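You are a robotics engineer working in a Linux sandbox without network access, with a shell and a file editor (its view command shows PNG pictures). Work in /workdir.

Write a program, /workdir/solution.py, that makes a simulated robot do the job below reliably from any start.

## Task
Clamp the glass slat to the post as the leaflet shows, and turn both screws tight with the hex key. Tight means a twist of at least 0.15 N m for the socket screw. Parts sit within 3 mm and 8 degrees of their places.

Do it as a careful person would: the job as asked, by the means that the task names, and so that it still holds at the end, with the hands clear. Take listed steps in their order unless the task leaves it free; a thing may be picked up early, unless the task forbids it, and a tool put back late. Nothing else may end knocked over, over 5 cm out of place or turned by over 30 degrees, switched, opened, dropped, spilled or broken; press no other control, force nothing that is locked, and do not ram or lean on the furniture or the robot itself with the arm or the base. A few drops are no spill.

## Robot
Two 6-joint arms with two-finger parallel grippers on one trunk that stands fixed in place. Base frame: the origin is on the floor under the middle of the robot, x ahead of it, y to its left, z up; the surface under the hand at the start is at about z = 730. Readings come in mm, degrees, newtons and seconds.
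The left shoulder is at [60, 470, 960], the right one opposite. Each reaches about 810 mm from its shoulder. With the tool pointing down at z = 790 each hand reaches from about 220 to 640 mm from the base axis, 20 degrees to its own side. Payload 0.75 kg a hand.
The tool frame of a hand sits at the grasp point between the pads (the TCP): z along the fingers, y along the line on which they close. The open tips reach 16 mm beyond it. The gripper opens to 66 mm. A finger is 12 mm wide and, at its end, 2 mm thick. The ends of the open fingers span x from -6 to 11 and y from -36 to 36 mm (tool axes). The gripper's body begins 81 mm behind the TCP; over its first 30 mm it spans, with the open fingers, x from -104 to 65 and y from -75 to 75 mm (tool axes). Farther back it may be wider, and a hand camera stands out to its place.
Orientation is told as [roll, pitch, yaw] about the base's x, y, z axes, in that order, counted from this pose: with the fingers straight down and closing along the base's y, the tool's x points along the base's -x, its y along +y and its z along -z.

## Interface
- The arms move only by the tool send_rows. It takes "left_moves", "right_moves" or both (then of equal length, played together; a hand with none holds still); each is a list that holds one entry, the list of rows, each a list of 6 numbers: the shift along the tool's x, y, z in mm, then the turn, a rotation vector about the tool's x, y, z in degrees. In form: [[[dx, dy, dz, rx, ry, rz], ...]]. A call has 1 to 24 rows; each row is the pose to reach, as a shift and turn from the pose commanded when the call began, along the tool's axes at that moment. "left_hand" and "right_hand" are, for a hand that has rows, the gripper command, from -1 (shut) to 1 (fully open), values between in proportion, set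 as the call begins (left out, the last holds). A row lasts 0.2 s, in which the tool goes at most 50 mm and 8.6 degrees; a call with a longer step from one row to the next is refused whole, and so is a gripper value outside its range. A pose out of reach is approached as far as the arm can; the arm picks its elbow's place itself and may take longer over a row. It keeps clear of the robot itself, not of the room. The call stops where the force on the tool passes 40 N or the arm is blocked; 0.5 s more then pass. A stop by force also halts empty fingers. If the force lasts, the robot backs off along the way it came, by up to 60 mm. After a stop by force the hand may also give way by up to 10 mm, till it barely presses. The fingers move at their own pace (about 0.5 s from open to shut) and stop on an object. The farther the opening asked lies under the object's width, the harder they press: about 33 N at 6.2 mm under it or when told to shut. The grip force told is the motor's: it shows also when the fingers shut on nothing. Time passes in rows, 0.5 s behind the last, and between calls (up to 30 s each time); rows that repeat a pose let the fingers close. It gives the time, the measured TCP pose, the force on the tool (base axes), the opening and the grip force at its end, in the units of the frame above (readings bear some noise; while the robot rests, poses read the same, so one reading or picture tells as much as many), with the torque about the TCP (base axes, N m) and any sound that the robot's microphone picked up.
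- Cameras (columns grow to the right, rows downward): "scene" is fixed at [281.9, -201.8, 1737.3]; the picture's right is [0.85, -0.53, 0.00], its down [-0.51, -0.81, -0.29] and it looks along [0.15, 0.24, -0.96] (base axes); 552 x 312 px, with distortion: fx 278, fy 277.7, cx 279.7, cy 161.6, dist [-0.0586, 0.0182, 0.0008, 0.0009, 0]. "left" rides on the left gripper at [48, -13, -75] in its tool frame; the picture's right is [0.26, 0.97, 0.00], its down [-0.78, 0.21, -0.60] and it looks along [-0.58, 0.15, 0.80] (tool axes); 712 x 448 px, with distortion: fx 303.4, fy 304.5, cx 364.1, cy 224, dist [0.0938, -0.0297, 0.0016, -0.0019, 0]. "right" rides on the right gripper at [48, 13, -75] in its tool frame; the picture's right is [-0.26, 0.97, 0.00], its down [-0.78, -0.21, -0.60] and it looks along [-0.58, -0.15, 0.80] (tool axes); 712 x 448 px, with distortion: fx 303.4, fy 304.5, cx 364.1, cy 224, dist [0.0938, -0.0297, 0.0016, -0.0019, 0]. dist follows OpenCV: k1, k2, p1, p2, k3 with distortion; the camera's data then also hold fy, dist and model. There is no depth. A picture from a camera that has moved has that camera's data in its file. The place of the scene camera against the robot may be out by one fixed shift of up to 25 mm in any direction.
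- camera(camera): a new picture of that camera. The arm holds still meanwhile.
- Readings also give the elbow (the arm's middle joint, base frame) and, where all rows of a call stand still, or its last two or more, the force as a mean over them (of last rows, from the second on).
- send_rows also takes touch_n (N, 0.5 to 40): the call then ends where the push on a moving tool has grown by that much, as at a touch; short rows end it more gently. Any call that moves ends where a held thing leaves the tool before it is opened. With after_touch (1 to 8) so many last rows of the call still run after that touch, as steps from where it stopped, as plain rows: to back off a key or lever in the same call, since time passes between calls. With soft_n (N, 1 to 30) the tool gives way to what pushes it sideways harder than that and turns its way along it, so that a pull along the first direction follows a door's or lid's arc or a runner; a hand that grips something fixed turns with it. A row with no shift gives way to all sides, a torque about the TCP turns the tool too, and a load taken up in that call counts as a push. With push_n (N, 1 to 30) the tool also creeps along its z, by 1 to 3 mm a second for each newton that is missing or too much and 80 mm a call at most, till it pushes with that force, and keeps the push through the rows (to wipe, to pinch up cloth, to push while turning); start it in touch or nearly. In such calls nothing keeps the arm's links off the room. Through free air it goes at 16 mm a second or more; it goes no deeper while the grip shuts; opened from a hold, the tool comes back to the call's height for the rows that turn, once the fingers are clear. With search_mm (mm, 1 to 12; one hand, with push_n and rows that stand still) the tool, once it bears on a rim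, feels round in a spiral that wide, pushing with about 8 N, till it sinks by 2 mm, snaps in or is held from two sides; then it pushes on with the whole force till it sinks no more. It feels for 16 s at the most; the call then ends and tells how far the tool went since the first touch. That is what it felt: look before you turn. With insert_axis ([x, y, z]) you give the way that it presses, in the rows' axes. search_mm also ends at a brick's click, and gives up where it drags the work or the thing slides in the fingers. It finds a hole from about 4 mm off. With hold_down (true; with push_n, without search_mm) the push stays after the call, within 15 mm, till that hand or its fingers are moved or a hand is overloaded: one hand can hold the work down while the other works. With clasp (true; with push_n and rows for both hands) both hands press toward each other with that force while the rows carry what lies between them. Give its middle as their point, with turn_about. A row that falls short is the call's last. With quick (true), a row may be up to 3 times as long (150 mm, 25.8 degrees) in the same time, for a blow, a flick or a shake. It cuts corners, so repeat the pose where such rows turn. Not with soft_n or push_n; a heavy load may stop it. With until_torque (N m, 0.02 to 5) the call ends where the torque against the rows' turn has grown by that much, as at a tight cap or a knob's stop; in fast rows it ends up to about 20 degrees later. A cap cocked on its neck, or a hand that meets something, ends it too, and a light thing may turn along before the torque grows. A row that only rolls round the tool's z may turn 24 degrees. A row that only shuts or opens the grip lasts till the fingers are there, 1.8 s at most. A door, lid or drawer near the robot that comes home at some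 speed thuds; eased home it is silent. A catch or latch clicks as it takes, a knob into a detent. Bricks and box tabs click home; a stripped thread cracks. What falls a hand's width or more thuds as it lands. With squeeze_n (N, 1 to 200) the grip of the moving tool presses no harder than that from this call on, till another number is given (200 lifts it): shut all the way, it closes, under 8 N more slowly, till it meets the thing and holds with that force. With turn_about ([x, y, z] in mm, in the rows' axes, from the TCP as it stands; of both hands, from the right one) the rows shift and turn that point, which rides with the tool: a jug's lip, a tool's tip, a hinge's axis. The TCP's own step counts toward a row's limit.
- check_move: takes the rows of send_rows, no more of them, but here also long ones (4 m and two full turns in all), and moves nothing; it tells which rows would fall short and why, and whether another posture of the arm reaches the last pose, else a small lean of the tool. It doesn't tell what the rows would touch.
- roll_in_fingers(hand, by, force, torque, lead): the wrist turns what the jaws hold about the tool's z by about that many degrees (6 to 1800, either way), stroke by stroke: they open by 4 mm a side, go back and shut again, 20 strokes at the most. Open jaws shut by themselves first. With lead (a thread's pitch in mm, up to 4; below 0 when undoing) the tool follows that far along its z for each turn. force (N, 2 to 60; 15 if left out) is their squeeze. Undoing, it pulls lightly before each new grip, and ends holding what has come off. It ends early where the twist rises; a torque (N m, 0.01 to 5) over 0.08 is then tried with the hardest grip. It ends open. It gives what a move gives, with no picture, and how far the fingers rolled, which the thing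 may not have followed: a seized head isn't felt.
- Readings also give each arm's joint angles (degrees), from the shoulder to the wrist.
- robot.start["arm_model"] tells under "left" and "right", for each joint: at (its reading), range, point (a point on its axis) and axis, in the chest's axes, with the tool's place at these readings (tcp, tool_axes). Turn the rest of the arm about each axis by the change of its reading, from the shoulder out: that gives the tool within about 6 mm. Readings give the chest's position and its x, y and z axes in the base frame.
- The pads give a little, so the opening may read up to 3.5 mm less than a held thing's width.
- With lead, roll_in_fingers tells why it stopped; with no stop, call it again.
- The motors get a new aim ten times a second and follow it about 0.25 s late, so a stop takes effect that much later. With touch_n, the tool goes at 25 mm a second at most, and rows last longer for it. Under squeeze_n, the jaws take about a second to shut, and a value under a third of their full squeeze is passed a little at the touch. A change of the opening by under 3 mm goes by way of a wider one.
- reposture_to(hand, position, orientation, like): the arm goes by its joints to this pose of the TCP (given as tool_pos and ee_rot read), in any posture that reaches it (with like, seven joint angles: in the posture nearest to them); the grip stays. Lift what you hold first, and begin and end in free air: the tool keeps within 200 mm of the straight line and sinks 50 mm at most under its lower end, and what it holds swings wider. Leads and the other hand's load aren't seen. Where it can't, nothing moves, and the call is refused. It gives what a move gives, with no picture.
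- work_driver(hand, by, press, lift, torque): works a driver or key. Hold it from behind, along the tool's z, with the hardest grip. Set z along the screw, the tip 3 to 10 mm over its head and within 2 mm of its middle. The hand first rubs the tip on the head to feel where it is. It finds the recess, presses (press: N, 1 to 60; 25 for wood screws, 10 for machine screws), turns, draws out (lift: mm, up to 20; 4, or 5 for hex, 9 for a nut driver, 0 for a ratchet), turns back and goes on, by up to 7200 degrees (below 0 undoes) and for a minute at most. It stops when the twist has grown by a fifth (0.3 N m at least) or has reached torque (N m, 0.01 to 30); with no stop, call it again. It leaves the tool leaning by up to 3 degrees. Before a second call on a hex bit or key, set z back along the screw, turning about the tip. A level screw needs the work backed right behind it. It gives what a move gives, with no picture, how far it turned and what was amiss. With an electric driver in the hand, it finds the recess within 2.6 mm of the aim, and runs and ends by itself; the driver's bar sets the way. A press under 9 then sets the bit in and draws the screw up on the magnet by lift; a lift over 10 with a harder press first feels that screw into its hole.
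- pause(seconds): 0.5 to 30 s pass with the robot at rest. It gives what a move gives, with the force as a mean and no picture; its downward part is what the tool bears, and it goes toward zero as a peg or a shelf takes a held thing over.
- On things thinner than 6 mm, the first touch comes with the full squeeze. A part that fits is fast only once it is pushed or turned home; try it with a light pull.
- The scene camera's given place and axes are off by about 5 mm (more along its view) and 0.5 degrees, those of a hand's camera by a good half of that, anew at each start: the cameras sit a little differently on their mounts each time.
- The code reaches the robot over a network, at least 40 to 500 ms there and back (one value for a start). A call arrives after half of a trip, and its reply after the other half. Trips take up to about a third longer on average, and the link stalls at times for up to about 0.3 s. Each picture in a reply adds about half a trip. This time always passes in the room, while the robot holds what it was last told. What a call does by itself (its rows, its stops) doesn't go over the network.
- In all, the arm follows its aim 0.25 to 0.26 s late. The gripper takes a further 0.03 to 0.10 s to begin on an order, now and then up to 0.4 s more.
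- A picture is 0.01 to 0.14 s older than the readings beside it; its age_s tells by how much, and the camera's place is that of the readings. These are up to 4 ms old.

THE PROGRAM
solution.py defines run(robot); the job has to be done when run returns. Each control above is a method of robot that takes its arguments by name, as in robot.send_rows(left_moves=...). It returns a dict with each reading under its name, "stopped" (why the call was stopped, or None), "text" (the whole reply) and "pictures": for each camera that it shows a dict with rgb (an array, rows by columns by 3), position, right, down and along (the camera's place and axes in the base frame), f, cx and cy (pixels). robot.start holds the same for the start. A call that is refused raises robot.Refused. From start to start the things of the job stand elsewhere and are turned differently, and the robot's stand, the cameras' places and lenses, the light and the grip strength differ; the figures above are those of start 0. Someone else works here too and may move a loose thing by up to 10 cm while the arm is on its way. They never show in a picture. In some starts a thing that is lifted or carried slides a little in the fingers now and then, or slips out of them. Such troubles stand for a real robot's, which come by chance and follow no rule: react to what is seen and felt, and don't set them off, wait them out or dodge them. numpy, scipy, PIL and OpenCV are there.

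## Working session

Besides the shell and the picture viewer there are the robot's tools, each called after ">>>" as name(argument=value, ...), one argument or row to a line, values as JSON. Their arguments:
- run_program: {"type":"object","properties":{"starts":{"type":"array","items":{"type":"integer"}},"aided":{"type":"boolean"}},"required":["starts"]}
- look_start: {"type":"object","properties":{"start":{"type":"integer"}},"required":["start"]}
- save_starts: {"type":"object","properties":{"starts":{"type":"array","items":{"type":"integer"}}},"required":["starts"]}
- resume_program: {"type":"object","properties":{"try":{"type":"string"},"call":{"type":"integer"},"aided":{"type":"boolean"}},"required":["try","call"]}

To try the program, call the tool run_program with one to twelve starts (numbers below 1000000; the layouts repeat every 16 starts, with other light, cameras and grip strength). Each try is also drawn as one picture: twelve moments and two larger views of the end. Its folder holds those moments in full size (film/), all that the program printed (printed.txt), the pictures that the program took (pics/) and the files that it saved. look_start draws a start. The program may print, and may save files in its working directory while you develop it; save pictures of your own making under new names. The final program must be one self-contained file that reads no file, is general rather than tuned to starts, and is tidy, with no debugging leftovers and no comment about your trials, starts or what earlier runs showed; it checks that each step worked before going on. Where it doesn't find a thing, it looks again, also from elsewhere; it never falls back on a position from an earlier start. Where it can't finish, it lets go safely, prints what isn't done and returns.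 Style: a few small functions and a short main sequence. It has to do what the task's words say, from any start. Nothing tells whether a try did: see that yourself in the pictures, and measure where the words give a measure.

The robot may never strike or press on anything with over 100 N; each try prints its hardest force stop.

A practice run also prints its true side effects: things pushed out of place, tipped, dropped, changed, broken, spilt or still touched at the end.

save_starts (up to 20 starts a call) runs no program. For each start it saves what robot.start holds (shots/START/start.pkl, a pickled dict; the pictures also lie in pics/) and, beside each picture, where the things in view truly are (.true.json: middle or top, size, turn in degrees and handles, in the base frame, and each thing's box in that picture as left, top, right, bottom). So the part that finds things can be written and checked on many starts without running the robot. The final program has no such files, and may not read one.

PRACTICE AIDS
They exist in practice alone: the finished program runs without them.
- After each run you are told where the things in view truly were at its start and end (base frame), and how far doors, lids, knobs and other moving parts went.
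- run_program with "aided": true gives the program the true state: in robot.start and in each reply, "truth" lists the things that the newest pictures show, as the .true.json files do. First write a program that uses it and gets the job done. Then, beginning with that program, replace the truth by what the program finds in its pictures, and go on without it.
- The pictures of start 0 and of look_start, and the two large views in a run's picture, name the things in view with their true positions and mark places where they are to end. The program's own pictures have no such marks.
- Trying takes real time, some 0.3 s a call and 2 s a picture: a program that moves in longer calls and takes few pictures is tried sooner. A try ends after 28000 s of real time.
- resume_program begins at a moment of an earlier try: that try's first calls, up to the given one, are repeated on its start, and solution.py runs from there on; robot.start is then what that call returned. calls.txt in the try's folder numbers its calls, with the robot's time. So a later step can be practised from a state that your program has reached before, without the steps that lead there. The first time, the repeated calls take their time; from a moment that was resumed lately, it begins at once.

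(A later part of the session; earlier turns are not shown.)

```bash
cd /workdir; cat src/a_geometry.py src/b_vision.py src/c_shapes.py
```

```text
import copy
import re

import cv2
import numpy as np
from scipy.spatial.transform import Rotation

from devtools import dbg, snap, mark  #DBG
cv2.setNumThreads(1)
X, Y, Z = np.eye(3)


# ---------------------------------------------------------------- poses (4 x 4, mm)

def turn(axis, degrees):
    return cv2.Rodrigues(np.radians(np.asarray(axis, float) * degrees))[0]


def pose(position=(0, 0, 0), rotation=np.eye(3)):
    T = np.eye(4)
    T[:3, :3], T[:3, 3] = rotation, position
    return T


def flat(x, y, z, yaw=0.0):
    return pose((x, y, z), turn(Z, yaw))


def inv(T):
    return pose(-T[:3, :3].T @ T[:3, 3], T[:3, :3].T)


def carry(T, points):
    return np.asarray(points, float) @ T[:3, :3].T + T[:3, 3]


def unit(v):
    return v / (np.linalg.norm(v, axis=-1, keepdims=True) + 1e-12)


def yaw_of(T):
    return np.degrees(np.arctan2(T[1, 0], T[0, 0]))


def tilt_of(T):
    return np.degrees(np.arccos(np.clip(T[2, 2], -1, 1)))


def wrap(degrees, period=360):
    return (degrees + period / 2) % period - period / 2


def twist(T, goal):
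    """Shift (mm) and turn (degrees, about T's origin, in base axes) that lead from T to goal."""
    spin = Rotation.from_matrix(goal[:3, :3] @ T[:3, :3].T).as_rotvec(degrees=True)
    return np.r_[goal[:3, 3] - T[:3, 3], spin]


def moved(T, by):
    by = np.r_[by, 0, 0, 0]
    return pose(T[:3, 3] + by[:3], turn(by[3:6], 1) @ T[:3, :3])
from a_geometry import *


# ---------------------------------------------------------------- shapes and their fit to a picture

class Shape:
    """Sample points on the edges of a rigid thing, and the blocks that hide what lies behind it."""

    def __init__(self, spacing=3.0):
        self.spacing, self.blocks = spacing, []
        self.edges = np.zeros((0, 14))          # point, tangent, two face normals, rounding, weight

    def add(self, points, tangents, face_a, face_b, rounding=0.0, weight=1.0):
        n = len(points)
        columns = [np.broadcast_to(np.asarray(v, float), (n, 3)) for v in (points, tangents, face_a, face_b)]
        self.edges = np.vstack([self.edges, np.hstack(columns + [np.full((n, 2), (rounding, weight))])])
        return self

    def line(self, a, b, face_a, face_b, rounding=0.0, weight=1.0, count=None):
        a, b = np.array(a, float), np.array(b, float)
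        count = count or max(2, round(np.linalg.norm(b - a) / self.spacing))
        points = a + (b - a) * ((np.arange(count) + 0.5) / count)[:, None]
        return self.add(points, unit(b - a), face_a, face_b, rounding, weight)

    def box(self, low, high, rounding=0.0, weight=1.0):
        self.blocks.append((np.add(low, 0.3 * rounding), np.subtract(high, 0.3 * rounding)))
        ends = np.array([low, high], float) + [[rounding], [-rounding]]
        for k in range(3):
            i, j = (k + 1) % 3, (k + 2) % 3
            for u in (0, 1):
                for v in (0, 1):
                    a = np.zeros(3)
                    a[i], a[j], a[k] = ends[u, i], ends[v, j], ends[0, k]
                    b = a + np.eye(3)[k] * (ends[1, k] - ends[0, k])
                    self.line(a, b, np.eye(3)[i] * (2 * u - 1), np.eye(3)[j] * (2 * v - 1), rounding, weight)
        return self

    def ring(self, centre, radius, face=Z, outer=False, weight=1.0, count=20):
        """The rim of a hole, or with outer the end of a rod."""
        angle = np.arange(count) * 2 * np.pi / count
        out = np.c_[np.cos(angle), np.sin(angle), np.zeros(count)]
        return self.add(centre + radius * out, np.cross(Z, out), face, out if outer else face, 0, weight)

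    def rod(self, x, y, low, high, radius, weight=1.0):
        for side in (radius, -radius):
            self.line((x, y, low), (x, y, high), (0, 0, 0), (0, 0, 0), side, weight)
        return self

    def done(self, *skin):
        """Finish the shape with some points that show its colour."""
        self.skin, self.points = np.array(skin, float), self.edges[:, :3]
        self.low, self.high = self.points.min(0), self.points.max(0)
        self.middle, self.radius = (self.low + self.high) / 2, np.linalg.norm(self.high - self.low) / 2
        return self

    def weigh(self, factor, where):
        """Count so much more, or less, on the edges whose points (x, y, z) pass the test."""
        self.edges[where(*self.edges[:, :3].T), 13] *= factor
        return self

    def gap(self, T, points):
        """How near the points come to the shape's footprint at T."""
        return (abs(carry(inv(T), points) - self.middle) - (self.high - self.low) / 2)[:, :2].max(1).min()

    def holds(self, T, point):
        """Whether the point is inside the shape at T."""
        point = carry(inv(T), point)
        return any((low < point).all() and (point < high).all() for low, high in self.blocks)

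    def outline(self, eye):
        """Points and tangents of the edges as they show from eye, and their weights (0: hidden)."""
        point, tangent, face_a, face_b = (self.edges[:, i:i + 3] for i in (0, 3, 6, 9))
        rounding, weight = self.edges[:, 12], self.edges[:, 13]
        view = unit(eye - point)
        a, b = (face_a * view).sum(1), (face_b * view).sum(1)
        rod = ~face_a.any(1)
        across, middle = unit(np.cross(tangent, view)), unit(face_a + face_b)
        across *= np.where((across * middle).sum(1) < 0, -1, 1)[:, None]
        crease = (a > 0) & (b > 0)
        point = point + rounding[:, None] * np.where(crease[:, None], middle, across)
        shown = rod | (np.maximum(a, b) > 0.05)
        return point, tangent, weight * shown * np.interp(crease * rounding, (0.5, 1.5, 3, 3.5), (1, 0.2, 0.2, 0)) * ~self.hides(eye, point)

    def hides(self, eye, points, margin=-0.25):
        hidden = np.zeros(len(points), bool)
        step = 1 / (eye - points + 1e-9)
        for low, high in self.blocks:
            a, b = (low - margin - points) * step, (high + margin - points) * step
            enter, leave = np.minimum(a, b).max(1), np.maximum(a, b).min(1)
            hidden |= (enter < leave) & (leave > 0) & (enter < 1)
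        return hidden


class View:
    """A picture, the pose of its camera, and which pixels show the room rather than the fingers."""

    def __init__(self, picture, camera=None):
        self.rgb = np.asarray(picture["rgb"], np.float32)
        self.focal = np.array([picture["f"], picture.get("fy", picture["f"])])
        self.centre = np.array([picture["cx"], picture["cy"]])
        self.dist = np.array(picture.get("dist", np.zeros(5)), float)
        axes = np.array([picture["right"], picture["down"], picture["along"]], float).T
        self.camera = pose(picture["position"], Rotation.from_matrix(axes).as_matrix()) if camera is None else camera
        self.free = np.ones(self.rgb.shape[:2], np.uint8)
        self.tone = cv2.GaussianBlur(60 * np.log(self.rgb + 25), (0, 0), 0.7)

    def tint(self, colour):
        return colour(*np.moveaxis(self.rgb + 8, -1, 0)) & (self.free > 0)

    def only(self, mask):
        """The same view with no edges but those of the mask."""
        view = copy.copy(self)
        view.tone = cv2.GaussianBlur(np.float32(mask) * 60, (0, 0), 1.5)[..., None].repeat(2, 2)
        return view

    def project(self, points):
        p = carry(inv(self.camera), points)
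        xy = np.clip(p[..., :2] / np.maximum(p[..., 2:], 1), -1.7, 1.7)
        x, y = xy[..., 0], xy[..., 1]
        k1, k2, p1, p2, k3 = self.dist
        r = x * x + y * y
        gain = 1 + r * (k1 + r * (k2 + r * k3))
        bent = np.stack([x * gain + 2 * p1 * x * y + p2 * (r + 2 * x * x),
                         y * gain + p1 * (r + 2 * y * y) + 2 * p2 * x * y], -1)
        return np.where((r < 2.5)[..., None] & (p[..., 2:] > 1), bent * self.focal + self.centre, -99)

    def rays(self, pixels):
        seen = (np.asarray(pixels, float).reshape(-1, 1, 2) - self.centre) / self.focal
        xy = cv2.undistortPoints(seen, np.eye(3), self.dist).reshape(-1, 2)
        return unit(np.c_[xy, np.ones(len(xy))] @ self.camera[:3, :3].T)

    def on_plane(self, pixels, z):
        eye, rays = self.camera[:3, 3], self.rays(pixels)
        return eye + rays * ((z - eye[2]) / np.minimum(rays[:, 2:], -0.05))

    def sample(self, image, pixels, mode=cv2.INTER_LINEAR):
        grid = np.asarray(pixels, np.float32)
        if len(grid) == 0:
            return np.zeros(0)
        found = cv2.remap(image, grid.reshape(len(grid), -1, 2), None, mode)
        return found.reshape(grid.shape[:-1] + image.shape[2:])

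    def shows(self, pixels, border=4):
        inside = ((pixels > border) & (pixels < np.array(self.free.shape[::-1]) - 1 - border)).all(-1)
        return inside & (self.sample(self.free, pixels, cv2.INTER_NEAREST) > 0)

    def open_to(self, points, others):
        """Which of the points none of the others (shape, pose) hides."""
        free = np.ones(len(points), bool)
        for other, place in others:
            free &= ~other.hides(carry(inv(place), self.camera[:3, 3]), carry(inv(place), points), 0.3)
        return free

    def edges_of(self, shape, T, others=(), through=False):
        """The shape's visible edge points in the room, their pixels, normals in the picture and weights."""
        points, tangents, weight = shape.outline(carry(inv(T), self.camera[:3, 3]))
        points, tangents = carry(T, points), tangents @ T[:3, :3].T
        pixels = self.project(points)
        along = self.project(points + 0.5 * tangents) - pixels
        keep = (weight > 0) & (self.shows(pixels) | through & (pixels[:, 0] != -99)) & (np.linalg.norm(along, axis=1) > 0.08)
        keep &= self.open_to(points, others)
        return points[keep], pixels[keep], unit(along[keep]) @ [[0, 1], [-1, 0]], weight[keep]

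    def steps(self, pixels, normals, reach):
        """Offsets along the normals, and how sharply the picture changes across each (0 to 1)."""
        offsets = np.arange(-reach - 1, reach + 1.01, 0.5)
        line = pixels[:, None] + offsets[:, None] * normals[:, None]
        side = normals[:, None] @ [[0, 1.5], [-1.5, 0]]
        tone = sum(self.sample(self.tone, line + k * side) for k in (-1, 0, 1)) / 3
        change = np.sqrt(((tone[:, 2:] - tone[:, :-2]) ** 2).mean(2))
        return offsets[1:-1], change * self.shows(line[:, 1:-1], 2)

    def match(self, pixels, normals, reach):
        """For each edge point, the offset to the likeliest edge of the picture, and its strength."""
        offsets, change = self.steps(pixels, normals, reach)
        left, mid, right = change[:, :-2], change[:, 1:-1], change[:, 2:]
        peak = (mid >= left) & (mid > right) & (left > 0) & (right > 0)
        strength = peak * mid ** 2 / (mid ** 2 + 6)
        best = (strength * mid ** 0.3 * np.exp(-(offsets[1:-1] / reach) ** 2)).argmax(1)
        at = np.arange(len(best)), best
        bend = np.minimum(left[at] - 2 * mid[at] + right[at], -1e-6)
        return offsets[1:-1][best] + np.clip(0.25 * (left[at] - right[at]) / bend, -0.3, 0.3), strength[at]

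    def slopes(self, points, normals, origin):
        """How far each edge point moves along its normal per mm and per degree of a twist about origin."""
        here = self.project(points)
        shift = np.stack([((self.project(points + 0.1 * e) - here) * normals).sum(1) for e in (X, Y, Z)], 1) * 10
        return np.c_[shift, np.radians(np.cross(points - origin, shift))]

    def fit(self, shape, guess, spread, others=(), reaches=(8, 6, 4, 3, 2, 2), start=None):
        """The pose near guess (spread: its covariance) that lays the shape on the picture's edges, and the
        share of its visible edges that are found."""
        prior = np.linalg.inv(spread + 1e-6 * np.eye(6))
        T = guess if start is None else start
        for reach in reaches:
            points, pixels, normals, weight = self.edges_of(shape, T, others)
            if len(points) < 8:
                return guess, 0.0
            offset, strength = self.match(pixels, normals, reach)
            slope, step = self.slopes(points, normals, T[:3, 3]), np.zeros(6)
            for scale in (0.6, 0.4, 0.25):
                trust = weight * strength / (1 + ((offset - slope @ step) / (scale * reach)) ** 2) ** 2 * 2 / reach
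                step = np.linalg.solve(slope.T @ (trust[:, None] * slope) + prior,
                                       slope.T @ (trust * offset) + prior @ twist(T, guess))
            T = moved(T, step)
        hit = strength * (abs(offset - slope @ step) < 1.2)
        return T, (weight * hit).sum() / (weight.sum() + 3)

    def best_fit(self, shape, guess, spread, starts, others=(), reaches=(8, 6, 4, 3, 2, 2)):
        return max((self.fit(shape, guess, spread, others, reaches, start) for start in starts), key=lambda fit: fit[1])

    def sweep(self, shape, T, others=(), reach=30):
        """T shifted across the view to where its outline best meets the picture's edges."""
        points, pixels, normals, weight = self.edges_of(shape, T, others)
        if len(points) < 8:
            return T
        offsets, change = self.steps(pixels, normals, 1.5 * reach)
        change = cv2.GaussianBlur(change ** 2 / (change ** 2 + 12), (0, 0), sigmaX=2.5, sigmaY=0.01)
        axis = np.arange(-reach, reach + 1, 1.5)
        shifts = np.stack(np.meshgrid(axis, axis), -1).reshape(-1, 2)
        column = np.clip(np.rint((shifts @ normals.T - offsets[0]) * 2).astype(int), 0, len(offsets) - 1)
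        score = change[np.arange(len(points)), column] @ weight * (1 - 0.1 * (shifts ** 2).sum(1) / reach ** 2)
        middle = np.median(pixels, 0)
        a, b = self.rays([middle, middle + shifts[score.argmax()]])
        return moved(T, (b - a) * np.median(np.linalg.norm(points - self.camera[:3, 3], axis=1)))

    def creases(self, grain):
        """How plain an edge is near each cell of grain pixels, for eight directions of its normal."""
        dx, dy = (cv2.Sobel(self.tone, cv2.CV_32F, *order, scale=1 / 8) for order in ((1, 0), (0, 1)))
        xx, yy, xy = (dx * dx).mean(2), (dy * dy).mean(2), (dx * dy).mean(2)
        angle, plain = np.arctan2(2 * xy, xx - yy) / 2, self.free * (xx + yy) / (xx + yy + 6)
        plain[[0, -1]] = plain[:, [0, -1]] = 0
        maps = [cv2.dilate(plain * np.cos(angle - k * np.pi / 8) ** 8, np.ones((grain + 1, grain + 1))) for k in range(8)]
        return np.array([cv2.blur(np.float32(one), (grain + 1, grain + 1))[::grain, ::grain] for one in maps])

    def scan(self, shape, rests, middle, reach, tint):
        """Rough poses of a shape that lies in one of the rests within reach of middle, the likeliest first."""
        grain = int(np.clip(shape.radius / 12, 2, 6))
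        creases, tint, found = self.creases(grain), cv2.blur(np.float32(tint), (3, 3))[::grain, ::grain], []
        offsets = square(5 * grain + 15, 1.3 * grain)

        def cells(points):
            at = np.rint(self.project(points + offsets[:, None]) / grain).astype(int)
            return np.clip(at[..., 1], 0, len(tint) - 1), np.clip(at[..., 0], 0, tint.shape[1] - 1)

        for spot in square(reach, 10 * grain + 30) + (*middle[:2], 0):
            origin = spot + (0, 0, rests[0][2, 3])
            if np.linalg.norm(origin - self.camera[:3, 3]) > 480 or (abs(self.project(origin) - self.centre) > self.centre + 30).any():
                continue
            for rest in rests:
                T = moved(rest, spot)
                points, _, normals, weight = self.edges_of(shape, T, through=True)
                if len(points) > 8:
                    points, normals, weight = (v[::1 + len(v) // 70] for v in (points, normals, weight))
                    bins = np.rint(np.arctan2(normals[:, 1], normals[:, 0]) * 8 / np.pi).astype(int) % 8
                    score = creases[(bins, *cells(points))] @ weight / weight.sum()
                    score *= 0.2 + tint[cells(carry(T, shape.skin))].mean(1)
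                    found.append((score.max(), moved(T, offsets[score.argmax()])))
        return [T for _, T in sorted(found, key=lambda one: -one[0])]


def square(half, step):
    axis = np.arange(-(half // step), half // step + 1) * step
    return np.stack(np.meshgrid(axis, axis, 0.0), -1).reshape(-1, 3)


def spread(*sigmas):
    return np.diag(np.square(np.array(sigmas, float)))


def swing(T, frame, *sigmas):
    """The covariance of T that comes of shifts along, and turns about, the axes of a frame."""
    lever = np.eye(6)
    lever[:3, 3:] = np.radians(np.cross(np.eye(3), T[:3, 3] - frame[:3, 3])).T
    lever = lever @ np.kron(np.eye(2), frame[:3, :3])
    return lever @ spread(*sigmas) @ lever.T
from b_vision import *

# ---------------------------------------------------------------- the things (x away from the robot as assembled)

TABLE, BOARD = 730.0, 742.0
CLAMPS = (-62, 62)


def jig_shape():
    shape = Shape(6).box((-85, -145, 0), (85, 145, 18), 2.2)
    shape.spacing = 4
    for side in (-1, 1):
        for x0, x1, y0, y1, top in ((-57.5, -44.5, 47.6, 76.5, 34), (10.4, 24.5, 92, 112, 29),
                                    (65.5, 79.6, 92, 112, 29), (31, 59, 115.7, 131.6, 29)):
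            shape.box((x0, min(side * y0, side * y1), 18), (x1, max(side * y0, side * y1), top), weight=0.6)
    return shape


def post_shape():
    shape = Shape(5).box((-20, -115, 0), (20, 115, 40), 1.9)
    shape.spacing = 3
    for y in CLAMPS:
        shape.box((-45.9, y - 21.9, 0), (-20, y + 21.9, 20), 0.3).box((-77.9, y - 21.9, 0), (-46, y + 21.9, 10), 0.3)
        shape.ring((-33, y, 20), 4.2).ring((-62, y, 10), 4.4)
    return shape


def finger_shape(width):
    shape = Shape()
    for side in (-1, 1):
        y = side * width / 2
        shape.line((8.5, y, 15.2), (-1.2, y, 15.2), X, X, count=8, weight=2)
        shape.line((-1.2, y, 15.2), (-19.2, y + side * 4.96, -35), X, X, count=25)
        shape.line((8.5, y + side * 2.3, 15.2), (16.1, y + side * 18.1, -22), X, X, count=25)
    return shape


FINGER_HULLS = [np.array(corners, float) for corners in (
    [(8.5, 0, 15.2), (8.5, 2.3, 15.2), (-1.2, 0, 15.2), (-1.2, 2.3, 15.2), (-19.2, 5, -35), (-27, 7, -57),
     (20, 25, -40), (20, 7, -40), (10, 8, -57)],
    [(22, 6, -42), (22, 27, -42), (25, 6, -50), (25, 27, -50), (25, 6, -58), (25, 27, -58), (20, 6, -64),
     (20, 27, -64), (20, 7, -38), (20, 27, -38), (0, 8, -60)])]
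JIG = jig_shape().done(*[(x, y, 18) for x in (-72, -20) for y in (-125, -30, 30, 125)])
POST = post_shape().done((0, -90, 40), (0, 0, 40), (0, 90, 40), (-60, -50, 10), (-60, 50, 10))
PLATE = Shape(6).box((-85, -145, 0), (85, 145, 18), 2.2)
COVER = (Shape(2.5).box((-13, -22, 0), (12, 22, 20), 0.3).box((-45, -22, 9.7), (-13, 22, 20), 0.3)
         .box((-44, -20, 4.3), (-14, 20, 9.7), weight=0.7).ring((0, 0, 20), 4.45, weight=2)
         .weigh(0.15, lambda x, y, z: (abs(x + 13) < 0.5) & (z > 9.5)).done((0, -14, 20), (0, 14, 20), (-30, -12, 20), (-30, 12, 20)))
PAD = (Shape(2.5).box((-14.82, -19.82, 0.1), (14.82, 19.82, 5.9)).ring((0, 0, 5.9), 4.8)
       .done((-9, -13, 6), (9, -13, 6), (-9, 13, 6), (9, 13, 6)))
GLASS = (Shape(4).box((-29, -105, 0), (29, 105, 8)).ring((14.5, -62, 8), 5, weight=2).ring((14.5, 62, 8), 5, weight=2)
         .done(*[(x, y, 8) for x in (-20, 20) for y in (-95, -30, 30, 95)]))
PIN = (Shape(1.5).rod(0, 0, 1.2, 23.8, 3.9).ring((0, 0, 25), 2.85, outer=True, count=12).ring((0, 0, 1), 3.9, -Z, True)
       .done(*[(0, 0, z) for z in (4, 10, 16, 22)]))
SCREW = (Shape(1.5).rod(0, 0, 1, 26, 3.9).rod(0, 0, 26, 34, 6.4).ring((0, 0, 34), 6.3, outer=True)
         .ring((0, 0, 0.8), 3.8, -Z, True).done((0, 0, 4), (0, 0, 12), (0, 0, 20), (3, 3, 30), (-3, -3, 30)))
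SCREW.blocks.append((np.array([-5.6, -5.6, 26.3]), np.array([5.6, 5.6, 33.7])))
KEY = (Shape(2.5).box((-9, -38, 90), (9, 38, 108), 5.5).rod(0, 0, 0, 90, 3.2).weigh(5, lambda x, y, z: abs(y) > 32.2)
       .done((0, -28, 99), (0, 0, 99), (0, 28, 99)))
STAND = Shape(3).box((-18, -18, 0), (18, 18, 45)).done((-10, -10, 45), (10, 10, 45), (0, 0, 20))
RIDGE = Shape(2).box((-3.9, -17.8, 0), (3.9, 17.8, 4)).done((0, -10, 4), (0, 0, 4), (0, 10, 4))
RACK = Shape(4).box((-14, -65, 0), (14, 65, 11))
for hole in (-45.3, -15.1, 15.1, 45.3):
    RACK.ring((0, hole, 11), 4.2, count=12)
RACK.done((0, -58, 11), (0, -30, 11), (0, 0, 11), (0, 30, 11), (0, 58, 11))


def is_orange(red, green, blue):
    return (red > 1.85 * green) & (red > 2 * blue)


def is_reddish(red, green, blue):
    return red > 1.45 * green


def is_yellow(red, green, blue):
    return (green > 1.65 * blue) & (green > 0.66 * red)


def is_wood(red, green, blue):
    return (red > 1.4 * blue) & (red < 1.7 * green)


def is_green(red, green, blue):
    return green > 1.12 * red


def is_dark(red, green, blue):
    return (np.maximum(red, green) < 80) & (red < 1.4 * blue)


def is_grey(red, green, blue):
    return (red < 1.5 * blue) & (green < 1.15 * red)
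```

```bash
cd /workdir; cat src/d_arm.py src/e_bench.py src/devtools.py
```

```text
from c_shapes import *

# ---------------------------------------------------------------- an arm (joint angles in degrees)

UPPER, FORE, HAND, BEND = 305.85, 300.0, 199.7, 11.227
DOWN = np.diag([-1.0, 1, -1])
TIP = np.array([3.2, 0, 15.2])                              # between the ends of the fingers, in tool axes
SAG = np.array([0, 0.3, 0.13, 0.68, 0.27, 0]) / 100         # per mm that the hand's weight acts beside a joint
PLAY = np.array([0.18, 0.11, 0.53, 0.16, 0.3, 0.24])        # by which a joint trails its aim
GIVE = np.array([0.03, 0.03, 0.02, 0.05, 0.05, 0]) / 100    # the same for each newton of a load
SHOULDER, ROLL = np.eye(6)[[1, 5]]


class Trouble(Exception):
    """The job cannot go on."""


class Mishap(Trouble):
    """A step went wrong in a way that a fresh try may mend."""


def chain(q):
    """The tool's pose from the shoulder, the joints' axes, and a point on each."""
    base = turn(Z, q[0])
    elbow = base @ turn(Y, q[1] + BEND) @ (0, 0, UPPER)
    fore = base @ turn(Y, q[1] + q[2] - 90)
    wrist = elbow + FORE * fore[:, 0]
    hand = fore @ turn(X, q[3]) @ turn(Y, q[4])
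    tool = pose(wrist + HAND * hand[:, 0], hand @ turn(X, q[5]) @ turn(Y, 90))
    axes = np.array([Z, base[:, 1], base[:, 1], fore[:, 0], hand[:, 1], hand[:, 0]])
    return tool, axes, np.array([0 * Z, 0 * Z, elbow, wrist, wrist, wrist])


def joints(T, reach=604.0):
    x, y, z = wrist = T[:3, 3] - HAND * T[:3, 2]
    span = min(np.linalg.norm(wrist), reach)
    base = np.degrees(np.arctan2(y, x))
    rise = np.arctan2(np.hypot(x, y), z) - np.arccos((UPPER ** 2 + span ** 2 - FORE ** 2) / (2 * UPPER * span))
    fold = np.arccos((span ** 2 - UPPER ** 2 - FORE ** 2) / (2 * UPPER * FORE))
    hand = (turn(Z, base) @ turn(Y, np.degrees(rise + fold) - 90)).T @ T[:3, :3] @ turn(Y, -90)
    wrist_angles = (np.arctan2(hand[1, 0], -hand[2, 0]), np.arccos(np.clip(hand[0, 0], -1, 1)),
                    np.arctan2(hand[0, 1], hand[0, 2]))
    return np.r_[base, np.degrees(rise) - BEND, np.degrees(fold) + BEND, np.degrees(wrist_angles)]


def sag_and_play(q, load):
    tool, axes, points = chain(q)
    lever, torque = ((axes * np.cross(carry(tool, (0, 0, z)) - points, -force)).sum(1) for z, force in ((-90, Z), (10, load)))
    return SAG * lever + GIVE * torque, PLAY + SHOULDER * 0.0022 * abs(lever) + 0.25 * GIVE * abs(torque)


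def hand_at(point, yaw, lean=0.0, spot=TIP):
    """The tool pose with its spot at point; at yaw 0 it closes along y and leans its fingers toward +x."""
    rotation = turn(Z, yaw) @ turn(Y, -lean) @ DOWN
    return pose(np.asarray(point) - rotation @ spot, rotation)


class Arm:
    def __init__(self, robot, side):
        self.robot, self.side, self.sign = robot, side, 1 if side == "left" else -1
        self.shoulder = np.array([60.0, 470 * self.sign, 960])
        self.error = np.zeros(9)                            # joint offsets and a shift: from readings to the room
        self.heading = np.zeros(6)                          # the way each joint last went, -1 to 1
        self.load = 0 * Z                                   # the force that the hand exerts (N)
        self.cargo, self.held, self.span = None, None, 0    # what it holds, its pose in the hand, its width
        self.read(robot.start)
        self.anchor()
        mount = pose((48, -13 * self.sign, -75), turn(Z, -90 - 14.84 * self.sign) @ turn(X, 36.62) @ turn(Z, 180))
        view, fingers = View(robot.start["pictures"][side], mount), finger_shape(self.width)
        starts = [view.sweep(fingers, pose(depth * mount[:3, 2])) for depth in range(-9, 10, 3)]
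        self.mount = inv(view.best_fit(fingers, pose(), spread(3, 3, 3, 0.3, 0.3, 0.3), starts)[0]) @ mount

    def read(self, reply):
        rotation = Rotation.from_euler("xyz", reply[self.side + "_ee_rot"], degrees=True).as_matrix() @ DOWN
        self.q = joints(pose(reply[self.side + "_tool_pos"] - self.shoulder, rotation))
        self.width, self.squeeze = reply[self.side + "_width"], reply[self.side + "_grasp_force"]
        self.force, self.torque = np.array(reply[self.side + "_force"]), reply[self.side + "_moment"][2]
        if self.cargo:
            self.cargo.place = self.tool @ self.held

    def hold(self, thing, T):
        """Note that the thing is in the hand, and now at T."""
        self.cargo, self.held, thing.place = thing, inv(self.tool) @ T, T

    def anchor(self):
        """Reckon the motors' aim anew from where the arm stands."""
        sag, play = sag_and_play(self.q, self.load)
        self.aim = self.q - sag + play * self.heading

    def place(self, q):
        return moved(chain(q + self.error[:6])[0], self.shoulder + self.error[6:])

    def solve(self, T):
        return joints(moved(T, -self.shoulder - self.error[6:]), 597) - self.error[:6]

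    @property
    def tool(self):
        return self.place(self.q)

    def strain(self, T):
        """Above 0 where the pose is out of reach, and the lower the more at ease the arm is there."""
        q = self.solve(T)
        span = np.linalg.norm(T[:3, 3] - HAND * T[:3, 2] - self.shoulder - self.error[6:])
        palm = carry(chain(q)[0], (0, 0, -90)) + self.shoulder
        trunk = min(222 + 28 * min(1, 1.5 * abs(T[0, 1])) - palm[0], 680 - abs(palm[1]))
        return max(span - 592, 230 - span, trunk, 2 * (abs(q[5]) - 163), 2 * (18 - q[4]), 2 * (q[4] - 118), abs(q[3]) - 85)

    def route(self, *goals, pace=45.0):
        """The motors' aims that take the tool through the goals on straight lines."""
        q, aims = self.q, []
        for goal in goals:
            first, last, start = q, self.solve(goal), self.place(q)
            way = twist(start, goal)[:3]
            count = int(max(np.linalg.norm(way) / pace, np.linalg.norm(last - first) / 9)) + 1
            for share in np.arange(1, count + 1) / count:
                before = q
                q = self.solve(pose(start[:3, 3] + share * way, self.place(first + share * (last - first))[:3, :3]))
                self.heading = np.clip(self.heading + (q - before) / 0.2, -1, 1)
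                sag, play = sag_and_play(q, self.load)
                aims.append(q - sag + play * self.heading)
        return aims

    def send(self, aims=(), opening=None, **options):
        drive({self: list(aims) or [self.aim]}, {self: opening}, **options)

    def move(self, *goals, pace=45.0, opening=None):
        self.send(self.route(*goals, pace=pace), opening)
        self.anchor()

    def shift(self, change, rows=4):
        """Turn the joints evenly by a small change, their play taken up on the way."""
        heading = np.clip(self.heading + change / 0.12, -1, 1)
        change = change + 0.8 * sag_and_play(self.q, self.load)[1] * (heading - self.heading)
        self.heading = heading
        self.send([self.aim + change * (row + 1) / rows for row in range(rows)])

    def roll(self, angle, pace=22, **options):
        """Turn the last joint alone to this angle."""
        change = angle - self.aim[5]
        rows = int(abs(change) / pace) + 1
        self.heading[5] = np.sign(change)
        self.send([self.aim + ROLL * change * (row + 1) / rows for row in range(rows)], **options)

    def slacken(self):
        """Note that the motors aim at the very pose in which the arm stands."""
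        self.heading = np.clip(np.divide(*sag_and_play(self.q, self.load)), -1, 1)
        self.aim = self.q

    def slopes(self, q, point):
        """The twist of the tool about a point in the room for a degree of each joint."""
        _, axes, points = chain(q + self.error[:6])
        return np.c_[np.radians(np.cross(axes, point - self.shoulder - self.error[6:] - points)), axes].T

    def miss(self, goal, spot=TIP):
        return twist(self.tool @ pose(spot), goal @ pose(spot))

    def correction(self, goal, spot, leeway):
        """The small joint change that best brings the tool to goal, reversing as few joints as it can."""
        slopes, miss = self.slopes(self.q, carry(self.tool, spot)) / leeway[:, None], self.miss(goal, spot) / leeway
        cost = np.full(6, 0.3)
        for _ in range(3):
            change = np.linalg.solve(slopes.T @ slopes + np.diag(cost), slopes.T @ miss)
            cost = 0.2 + sag_and_play(self.q, self.load)[1] * (1.3 - self.heading * np.sign(change)) / (abs(change) + 0.03)
        return change

    def grip(self, opening, **options):
        self.send([self.aim] * 3, opening, **options)

    def look(self):
        """A view from the hand's camera, with the fingers marked as hiding the room."""
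        view = View(self.robot.camera(camera=self.side)["pictures"][self.side], self.mount)
        for side in (-1, 1):
            for hull in FINGER_HULLS:
                corners = carry(inv(self.mount), (hull + (0, self.width / 2, 0)) * (1, side, 1))
                xy = corners[:, :2] / corners[:, 2:]
                pixels = xy * (1 + 0.07 * np.minimum((xy ** 2).sum(1, keepdims=True), 1)) * view.focal + view.centre
                cv2.fillConvexPoly(view.free, cv2.convexHull(np.int32(pixels.round())), 0)
        view.free = cv2.erode(view.free, np.ones((5, 5), np.uint8))
        view.camera = self.tool @ self.mount
        return view


def drive(routes, openings=None, pace=48, **options):
    """Play the routes of one or both arms together, in rows as short as the robot asks for."""
    count = max(map(len, routes.values()))
    paths = {arm: [arm.aim, *aims, *[aims[-1]] * (count - len(aims))] for arm, aims in routes.items()}
    rows = []
    for i in range(count):
        steps = [twist(chain(path[i])[0], chain(path[i + 1])[0]) for path in paths.values()]
        most = 8.2 if any((path[i] - path[i + 1])[:5].any() for path in paths.values()) else 23
        parts = int(max(max(np.linalg.norm(step[:3]) / pace, np.linalg.norm(step[3:]) / most) for step in steps)) + 1
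        rows += [{arm: path[i] + (path[i + 1] - path[i]) * (k + 1) / parts for arm, path in paths.items()}
                 for k in range(parts)]
    for first in range(0, len(rows), 24):
        batch, call = rows[first:first + 24], dict(options)
        for arm in routes:
            start = inv(chain(arm.aim)[0])
            call[arm.side + "_moves"] = [[twist(pose(), start @ chain(row[arm])[0]).tolist() for row in batch]]
            if (openings or {}).get(arm) is not None:
                call[arm.side + "_hand"] = float(np.clip(openings[arm] / 33 - 1, -1, 1))
        reply = arm.robot.send_rows(**call)
        short = max(map(float, re.findall(r"short by ([\d.]+) mm", reply["text"])), default=0)
        stop = reply["stopped"] or (short > 8 and "a pose was out of reach")
        for arm in (arm, arm.other):
            arm.aim = batch[-1].get(arm, arm.aim)
            if arm in routes or stop:
                arm.read(reply)
            if stop:
                arm.slacken()
                arm.anchor()
        if stop:
            raise Mishap(stop)
from d_arm import *

# ---------------------------------------------------------------- finding the jig, and gauging the arms by it


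def parking(arm):
    return hand_at((330, 480 * arm.sign, 990), -20 * arm.sign)


def vantage(arm, point, distance, yaw, lean=0.0):
    """A pose within reach from which the hand's camera has the point just short of the fingertips."""
    for more in range(0, 60, 5):
        T = hand_at(point, yaw, lean + more, arm.mount[:3, 3] + distance * unit(np.array([-0.33, 0.09 * arm.sign, 1])))
        if arm.strain(T) < 0:
            return T
    return None


def rough_jig(view):
    """Where the jig's plate covers the most orange and the least of anything else that is lit; or None."""
    votes = np.where(view.tint(is_orange), 1.0, -0.5 * (view.rgb.max(2) > 90) * view.free).astype(np.float32)
    best, grid = (1500, None), square(440, 4)
    for yaw in range(-20, 21, 2):
        points = carry(flat(500, 0, BOARD + 18, yaw), grid)
        plan = view.sample(votes, view.project(points).reshape(221, 221, 2))
        score = cv2.boxFilter(plan, -1, (43, 73), normalize=False)
        best = max(best, (score.max() * 3, flat(*points[score.argmax(), :2], BOARD, yaw)), key=lambda one: one[0])
    return best[1]


def sight_jig(view, guess, shift, degrees, others=()):
    """The jig's pose as the view has it, starting from the outline of its orange plate."""
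    doubt, plate = swing(guess, view.camera, *[shift] * 3, *[degrees] * 3), view.only(view.tint(is_orange))
    rough, _ = plate.fit(PLATE, guess, doubt, others, (30, 20, 14, 9), plate.sweep(PLATE, guess, others, 60))
    return view.best_fit(JIG, guess, doubt, (rough, guess), others)


class Gauge:
    """Sights of the jig (arm, joints, the jig from the camera, which of its poses), and the arms' errors that they tell."""

    FAR = [(-20, 30, *stance) for stance in ((10, 10, 330), (45, 0, 290), (85, 5, 300), (55, 25, 260), (-20, 15, 280),
                                             (25, -10, 250), (70, 15, 330), (0, 25, 300), (35, 10, 350))]
    NEAR = [(-20, 0, 10, 0, 290), (-170, 0, 5, 0, 280), (-130, 90, 40, 0, 250), (40, -40, -30, 0, 250), (0, -40, 85, 0, 260),
            (0, 0, -120, 0, 280), (-130, -70, -25, 0, 260), (30, 50, 30, 0, 270)]

    def __init__(self, arms):
        self.mounts, self.jigs, self.sights = {arm: arm.mount for arm in arms}, [], []

    def solve(self):
        """Set the arms' errors, the cameras' tilts and the jig's poses so that all sights agree."""
        usual = np.r_[[0.6, 0.4, 0.5, 2.5, 2.5, 2.5, 4, 4, 4, 0.25, 0.25, 0.15] * 2, [50, 50, 5] * len(self.jigs)]
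        values, arms, rough = 0 * usual, list(self.mounts), self.jigs
        for turn_number in range(8):
            for arm, own in zip(arms, values[:24].reshape(2, 12)):
                arm.error, arm.mount = own[:9], pose(TIP, turn(own[9:], 1)) @ pose(-TIP) @ self.mounts[arm]
            self.jigs = [moved(T, (x, y, 0, 0, 0, yaw)) for T, (x, y, yaw) in zip(rough, values[24:].reshape(-1, 3))]
            slopes, misses = [np.diag(1 / usual)], [-values / usual]
            for arm, q, seen, which in self.sights:
                tool, jig, slope, first = arm.place(q), self.jigs[which], np.zeros((6, len(usual))), 12 * arms.index(arm)
                tilts = np.c_[np.radians(np.cross(tool[:3, :3].T, jig[:3, 3] - carry(tool, TIP))), tool[:3, :3].T].T
                slope[:, first:first + 12] = np.c_[arm.slopes(q, jig[:3, 3]), np.eye(6)[:, :3], tilts]
                slope[:, 24 + 3 * which:27 + 3 * which] = -np.eye(6)[:, [0, 1, 5]]
                miss, noise = twist(tool @ arm.mount @ seen, jig), np.repeat([0.3, 0.1], 3)
                noise = noise * (1 + (turn_number > 2) * (miss / noise / 2) ** 2) ** 0.25
                slopes.append(slope / noise[:, None])
                misses.append(miss / noise)
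            values = values + np.linalg.lstsq(np.vstack(slopes), np.concatenate(misses), rcond=None)[0]

    def look_round(self, arm, stances):
        """Look at the jig from the stances (x, y, yaw, lean, distance); tell how many sights that gave."""
        known = 0
        for x, y, yaw, lean, distance in stances:
            stand = vantage(arm, carry(self.jigs[-1], (x, y * arm.sign, 18)), distance, -yaw * arm.sign, lean)
            if stand is None or known >= 6:
                continue
            arm.move(stand)
            view = arm.look()
            seen, found = sight_jig(view, self.jigs[-1], *((5, 1.5) if known else (10, 4)))
            if found < 0.62 and not self.sights and rough_jig(view) is not None:
                self.jigs[-1] = rough_jig(view)
                seen, found = sight_jig(view, self.jigs[-1], 10, 4)
            dbg(arm.side, found, twist(self.jigs[-1], seen))  #DBG
            if found > 0.62:
                self.sights.append((arm, arm.q, inv(view.camera) @ seen, len(self.jigs) - 1))
                self.solve()
                known += 1
        return known


def calibrate(robot, arms):
    """Find the jig, and gauge both arms by it."""
    drive({arm: arm.route(moved(arm.tool, (0, 0, max(0, 1000 - arm.tool[2, 3]))), parking(arm)) for arm in arms})
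    gauge, jig = Gauge(arms), rough_jig(View(robot.camera(camera="scene")["pictures"]["scene"]))
    if jig is None:
        raise Trouble("the jig is not to be seen")
    gauge.jigs.append(jig)
    for arm in arms:
        if gauge.look_round(arm, Gauge.FAR) < 4:
            raise Trouble(f"the {arm.side} camera cannot make out the jig")
        arm.move(parking(arm))
    return gauge
import numpy as np,cv2,pickle,os
np.set_printoptions(suppress=True,precision=1,linewidth=220)
ON=[False]; ROBOT=[None]; N=[0]
def dbg(*a):
    if not ON[0]: return
    r=ROBOT[0]
    with open('dbg.txt','a') as f: print(f'[{r.calls}]' if r else '',*[round(float(x),2) if isinstance(x,(float,np.floating)) else x for x in a],file=f)
def snap(v,items,name=''):
    if not ON[0]: return
    from dev import draw
    r=ROBOT[0]; n=r.calls if r else N[0]; N[0]+=1
    cv2.imwrite(f'v{n:04d}{name}.jpg',draw(v,items,2,gamma=.6)[...,::-1],[1,80])
def mark(name,state):
    if not ON[0]: return
    r=ROBOT[0]; dbg('MARK',name); r.save(name,state)
```

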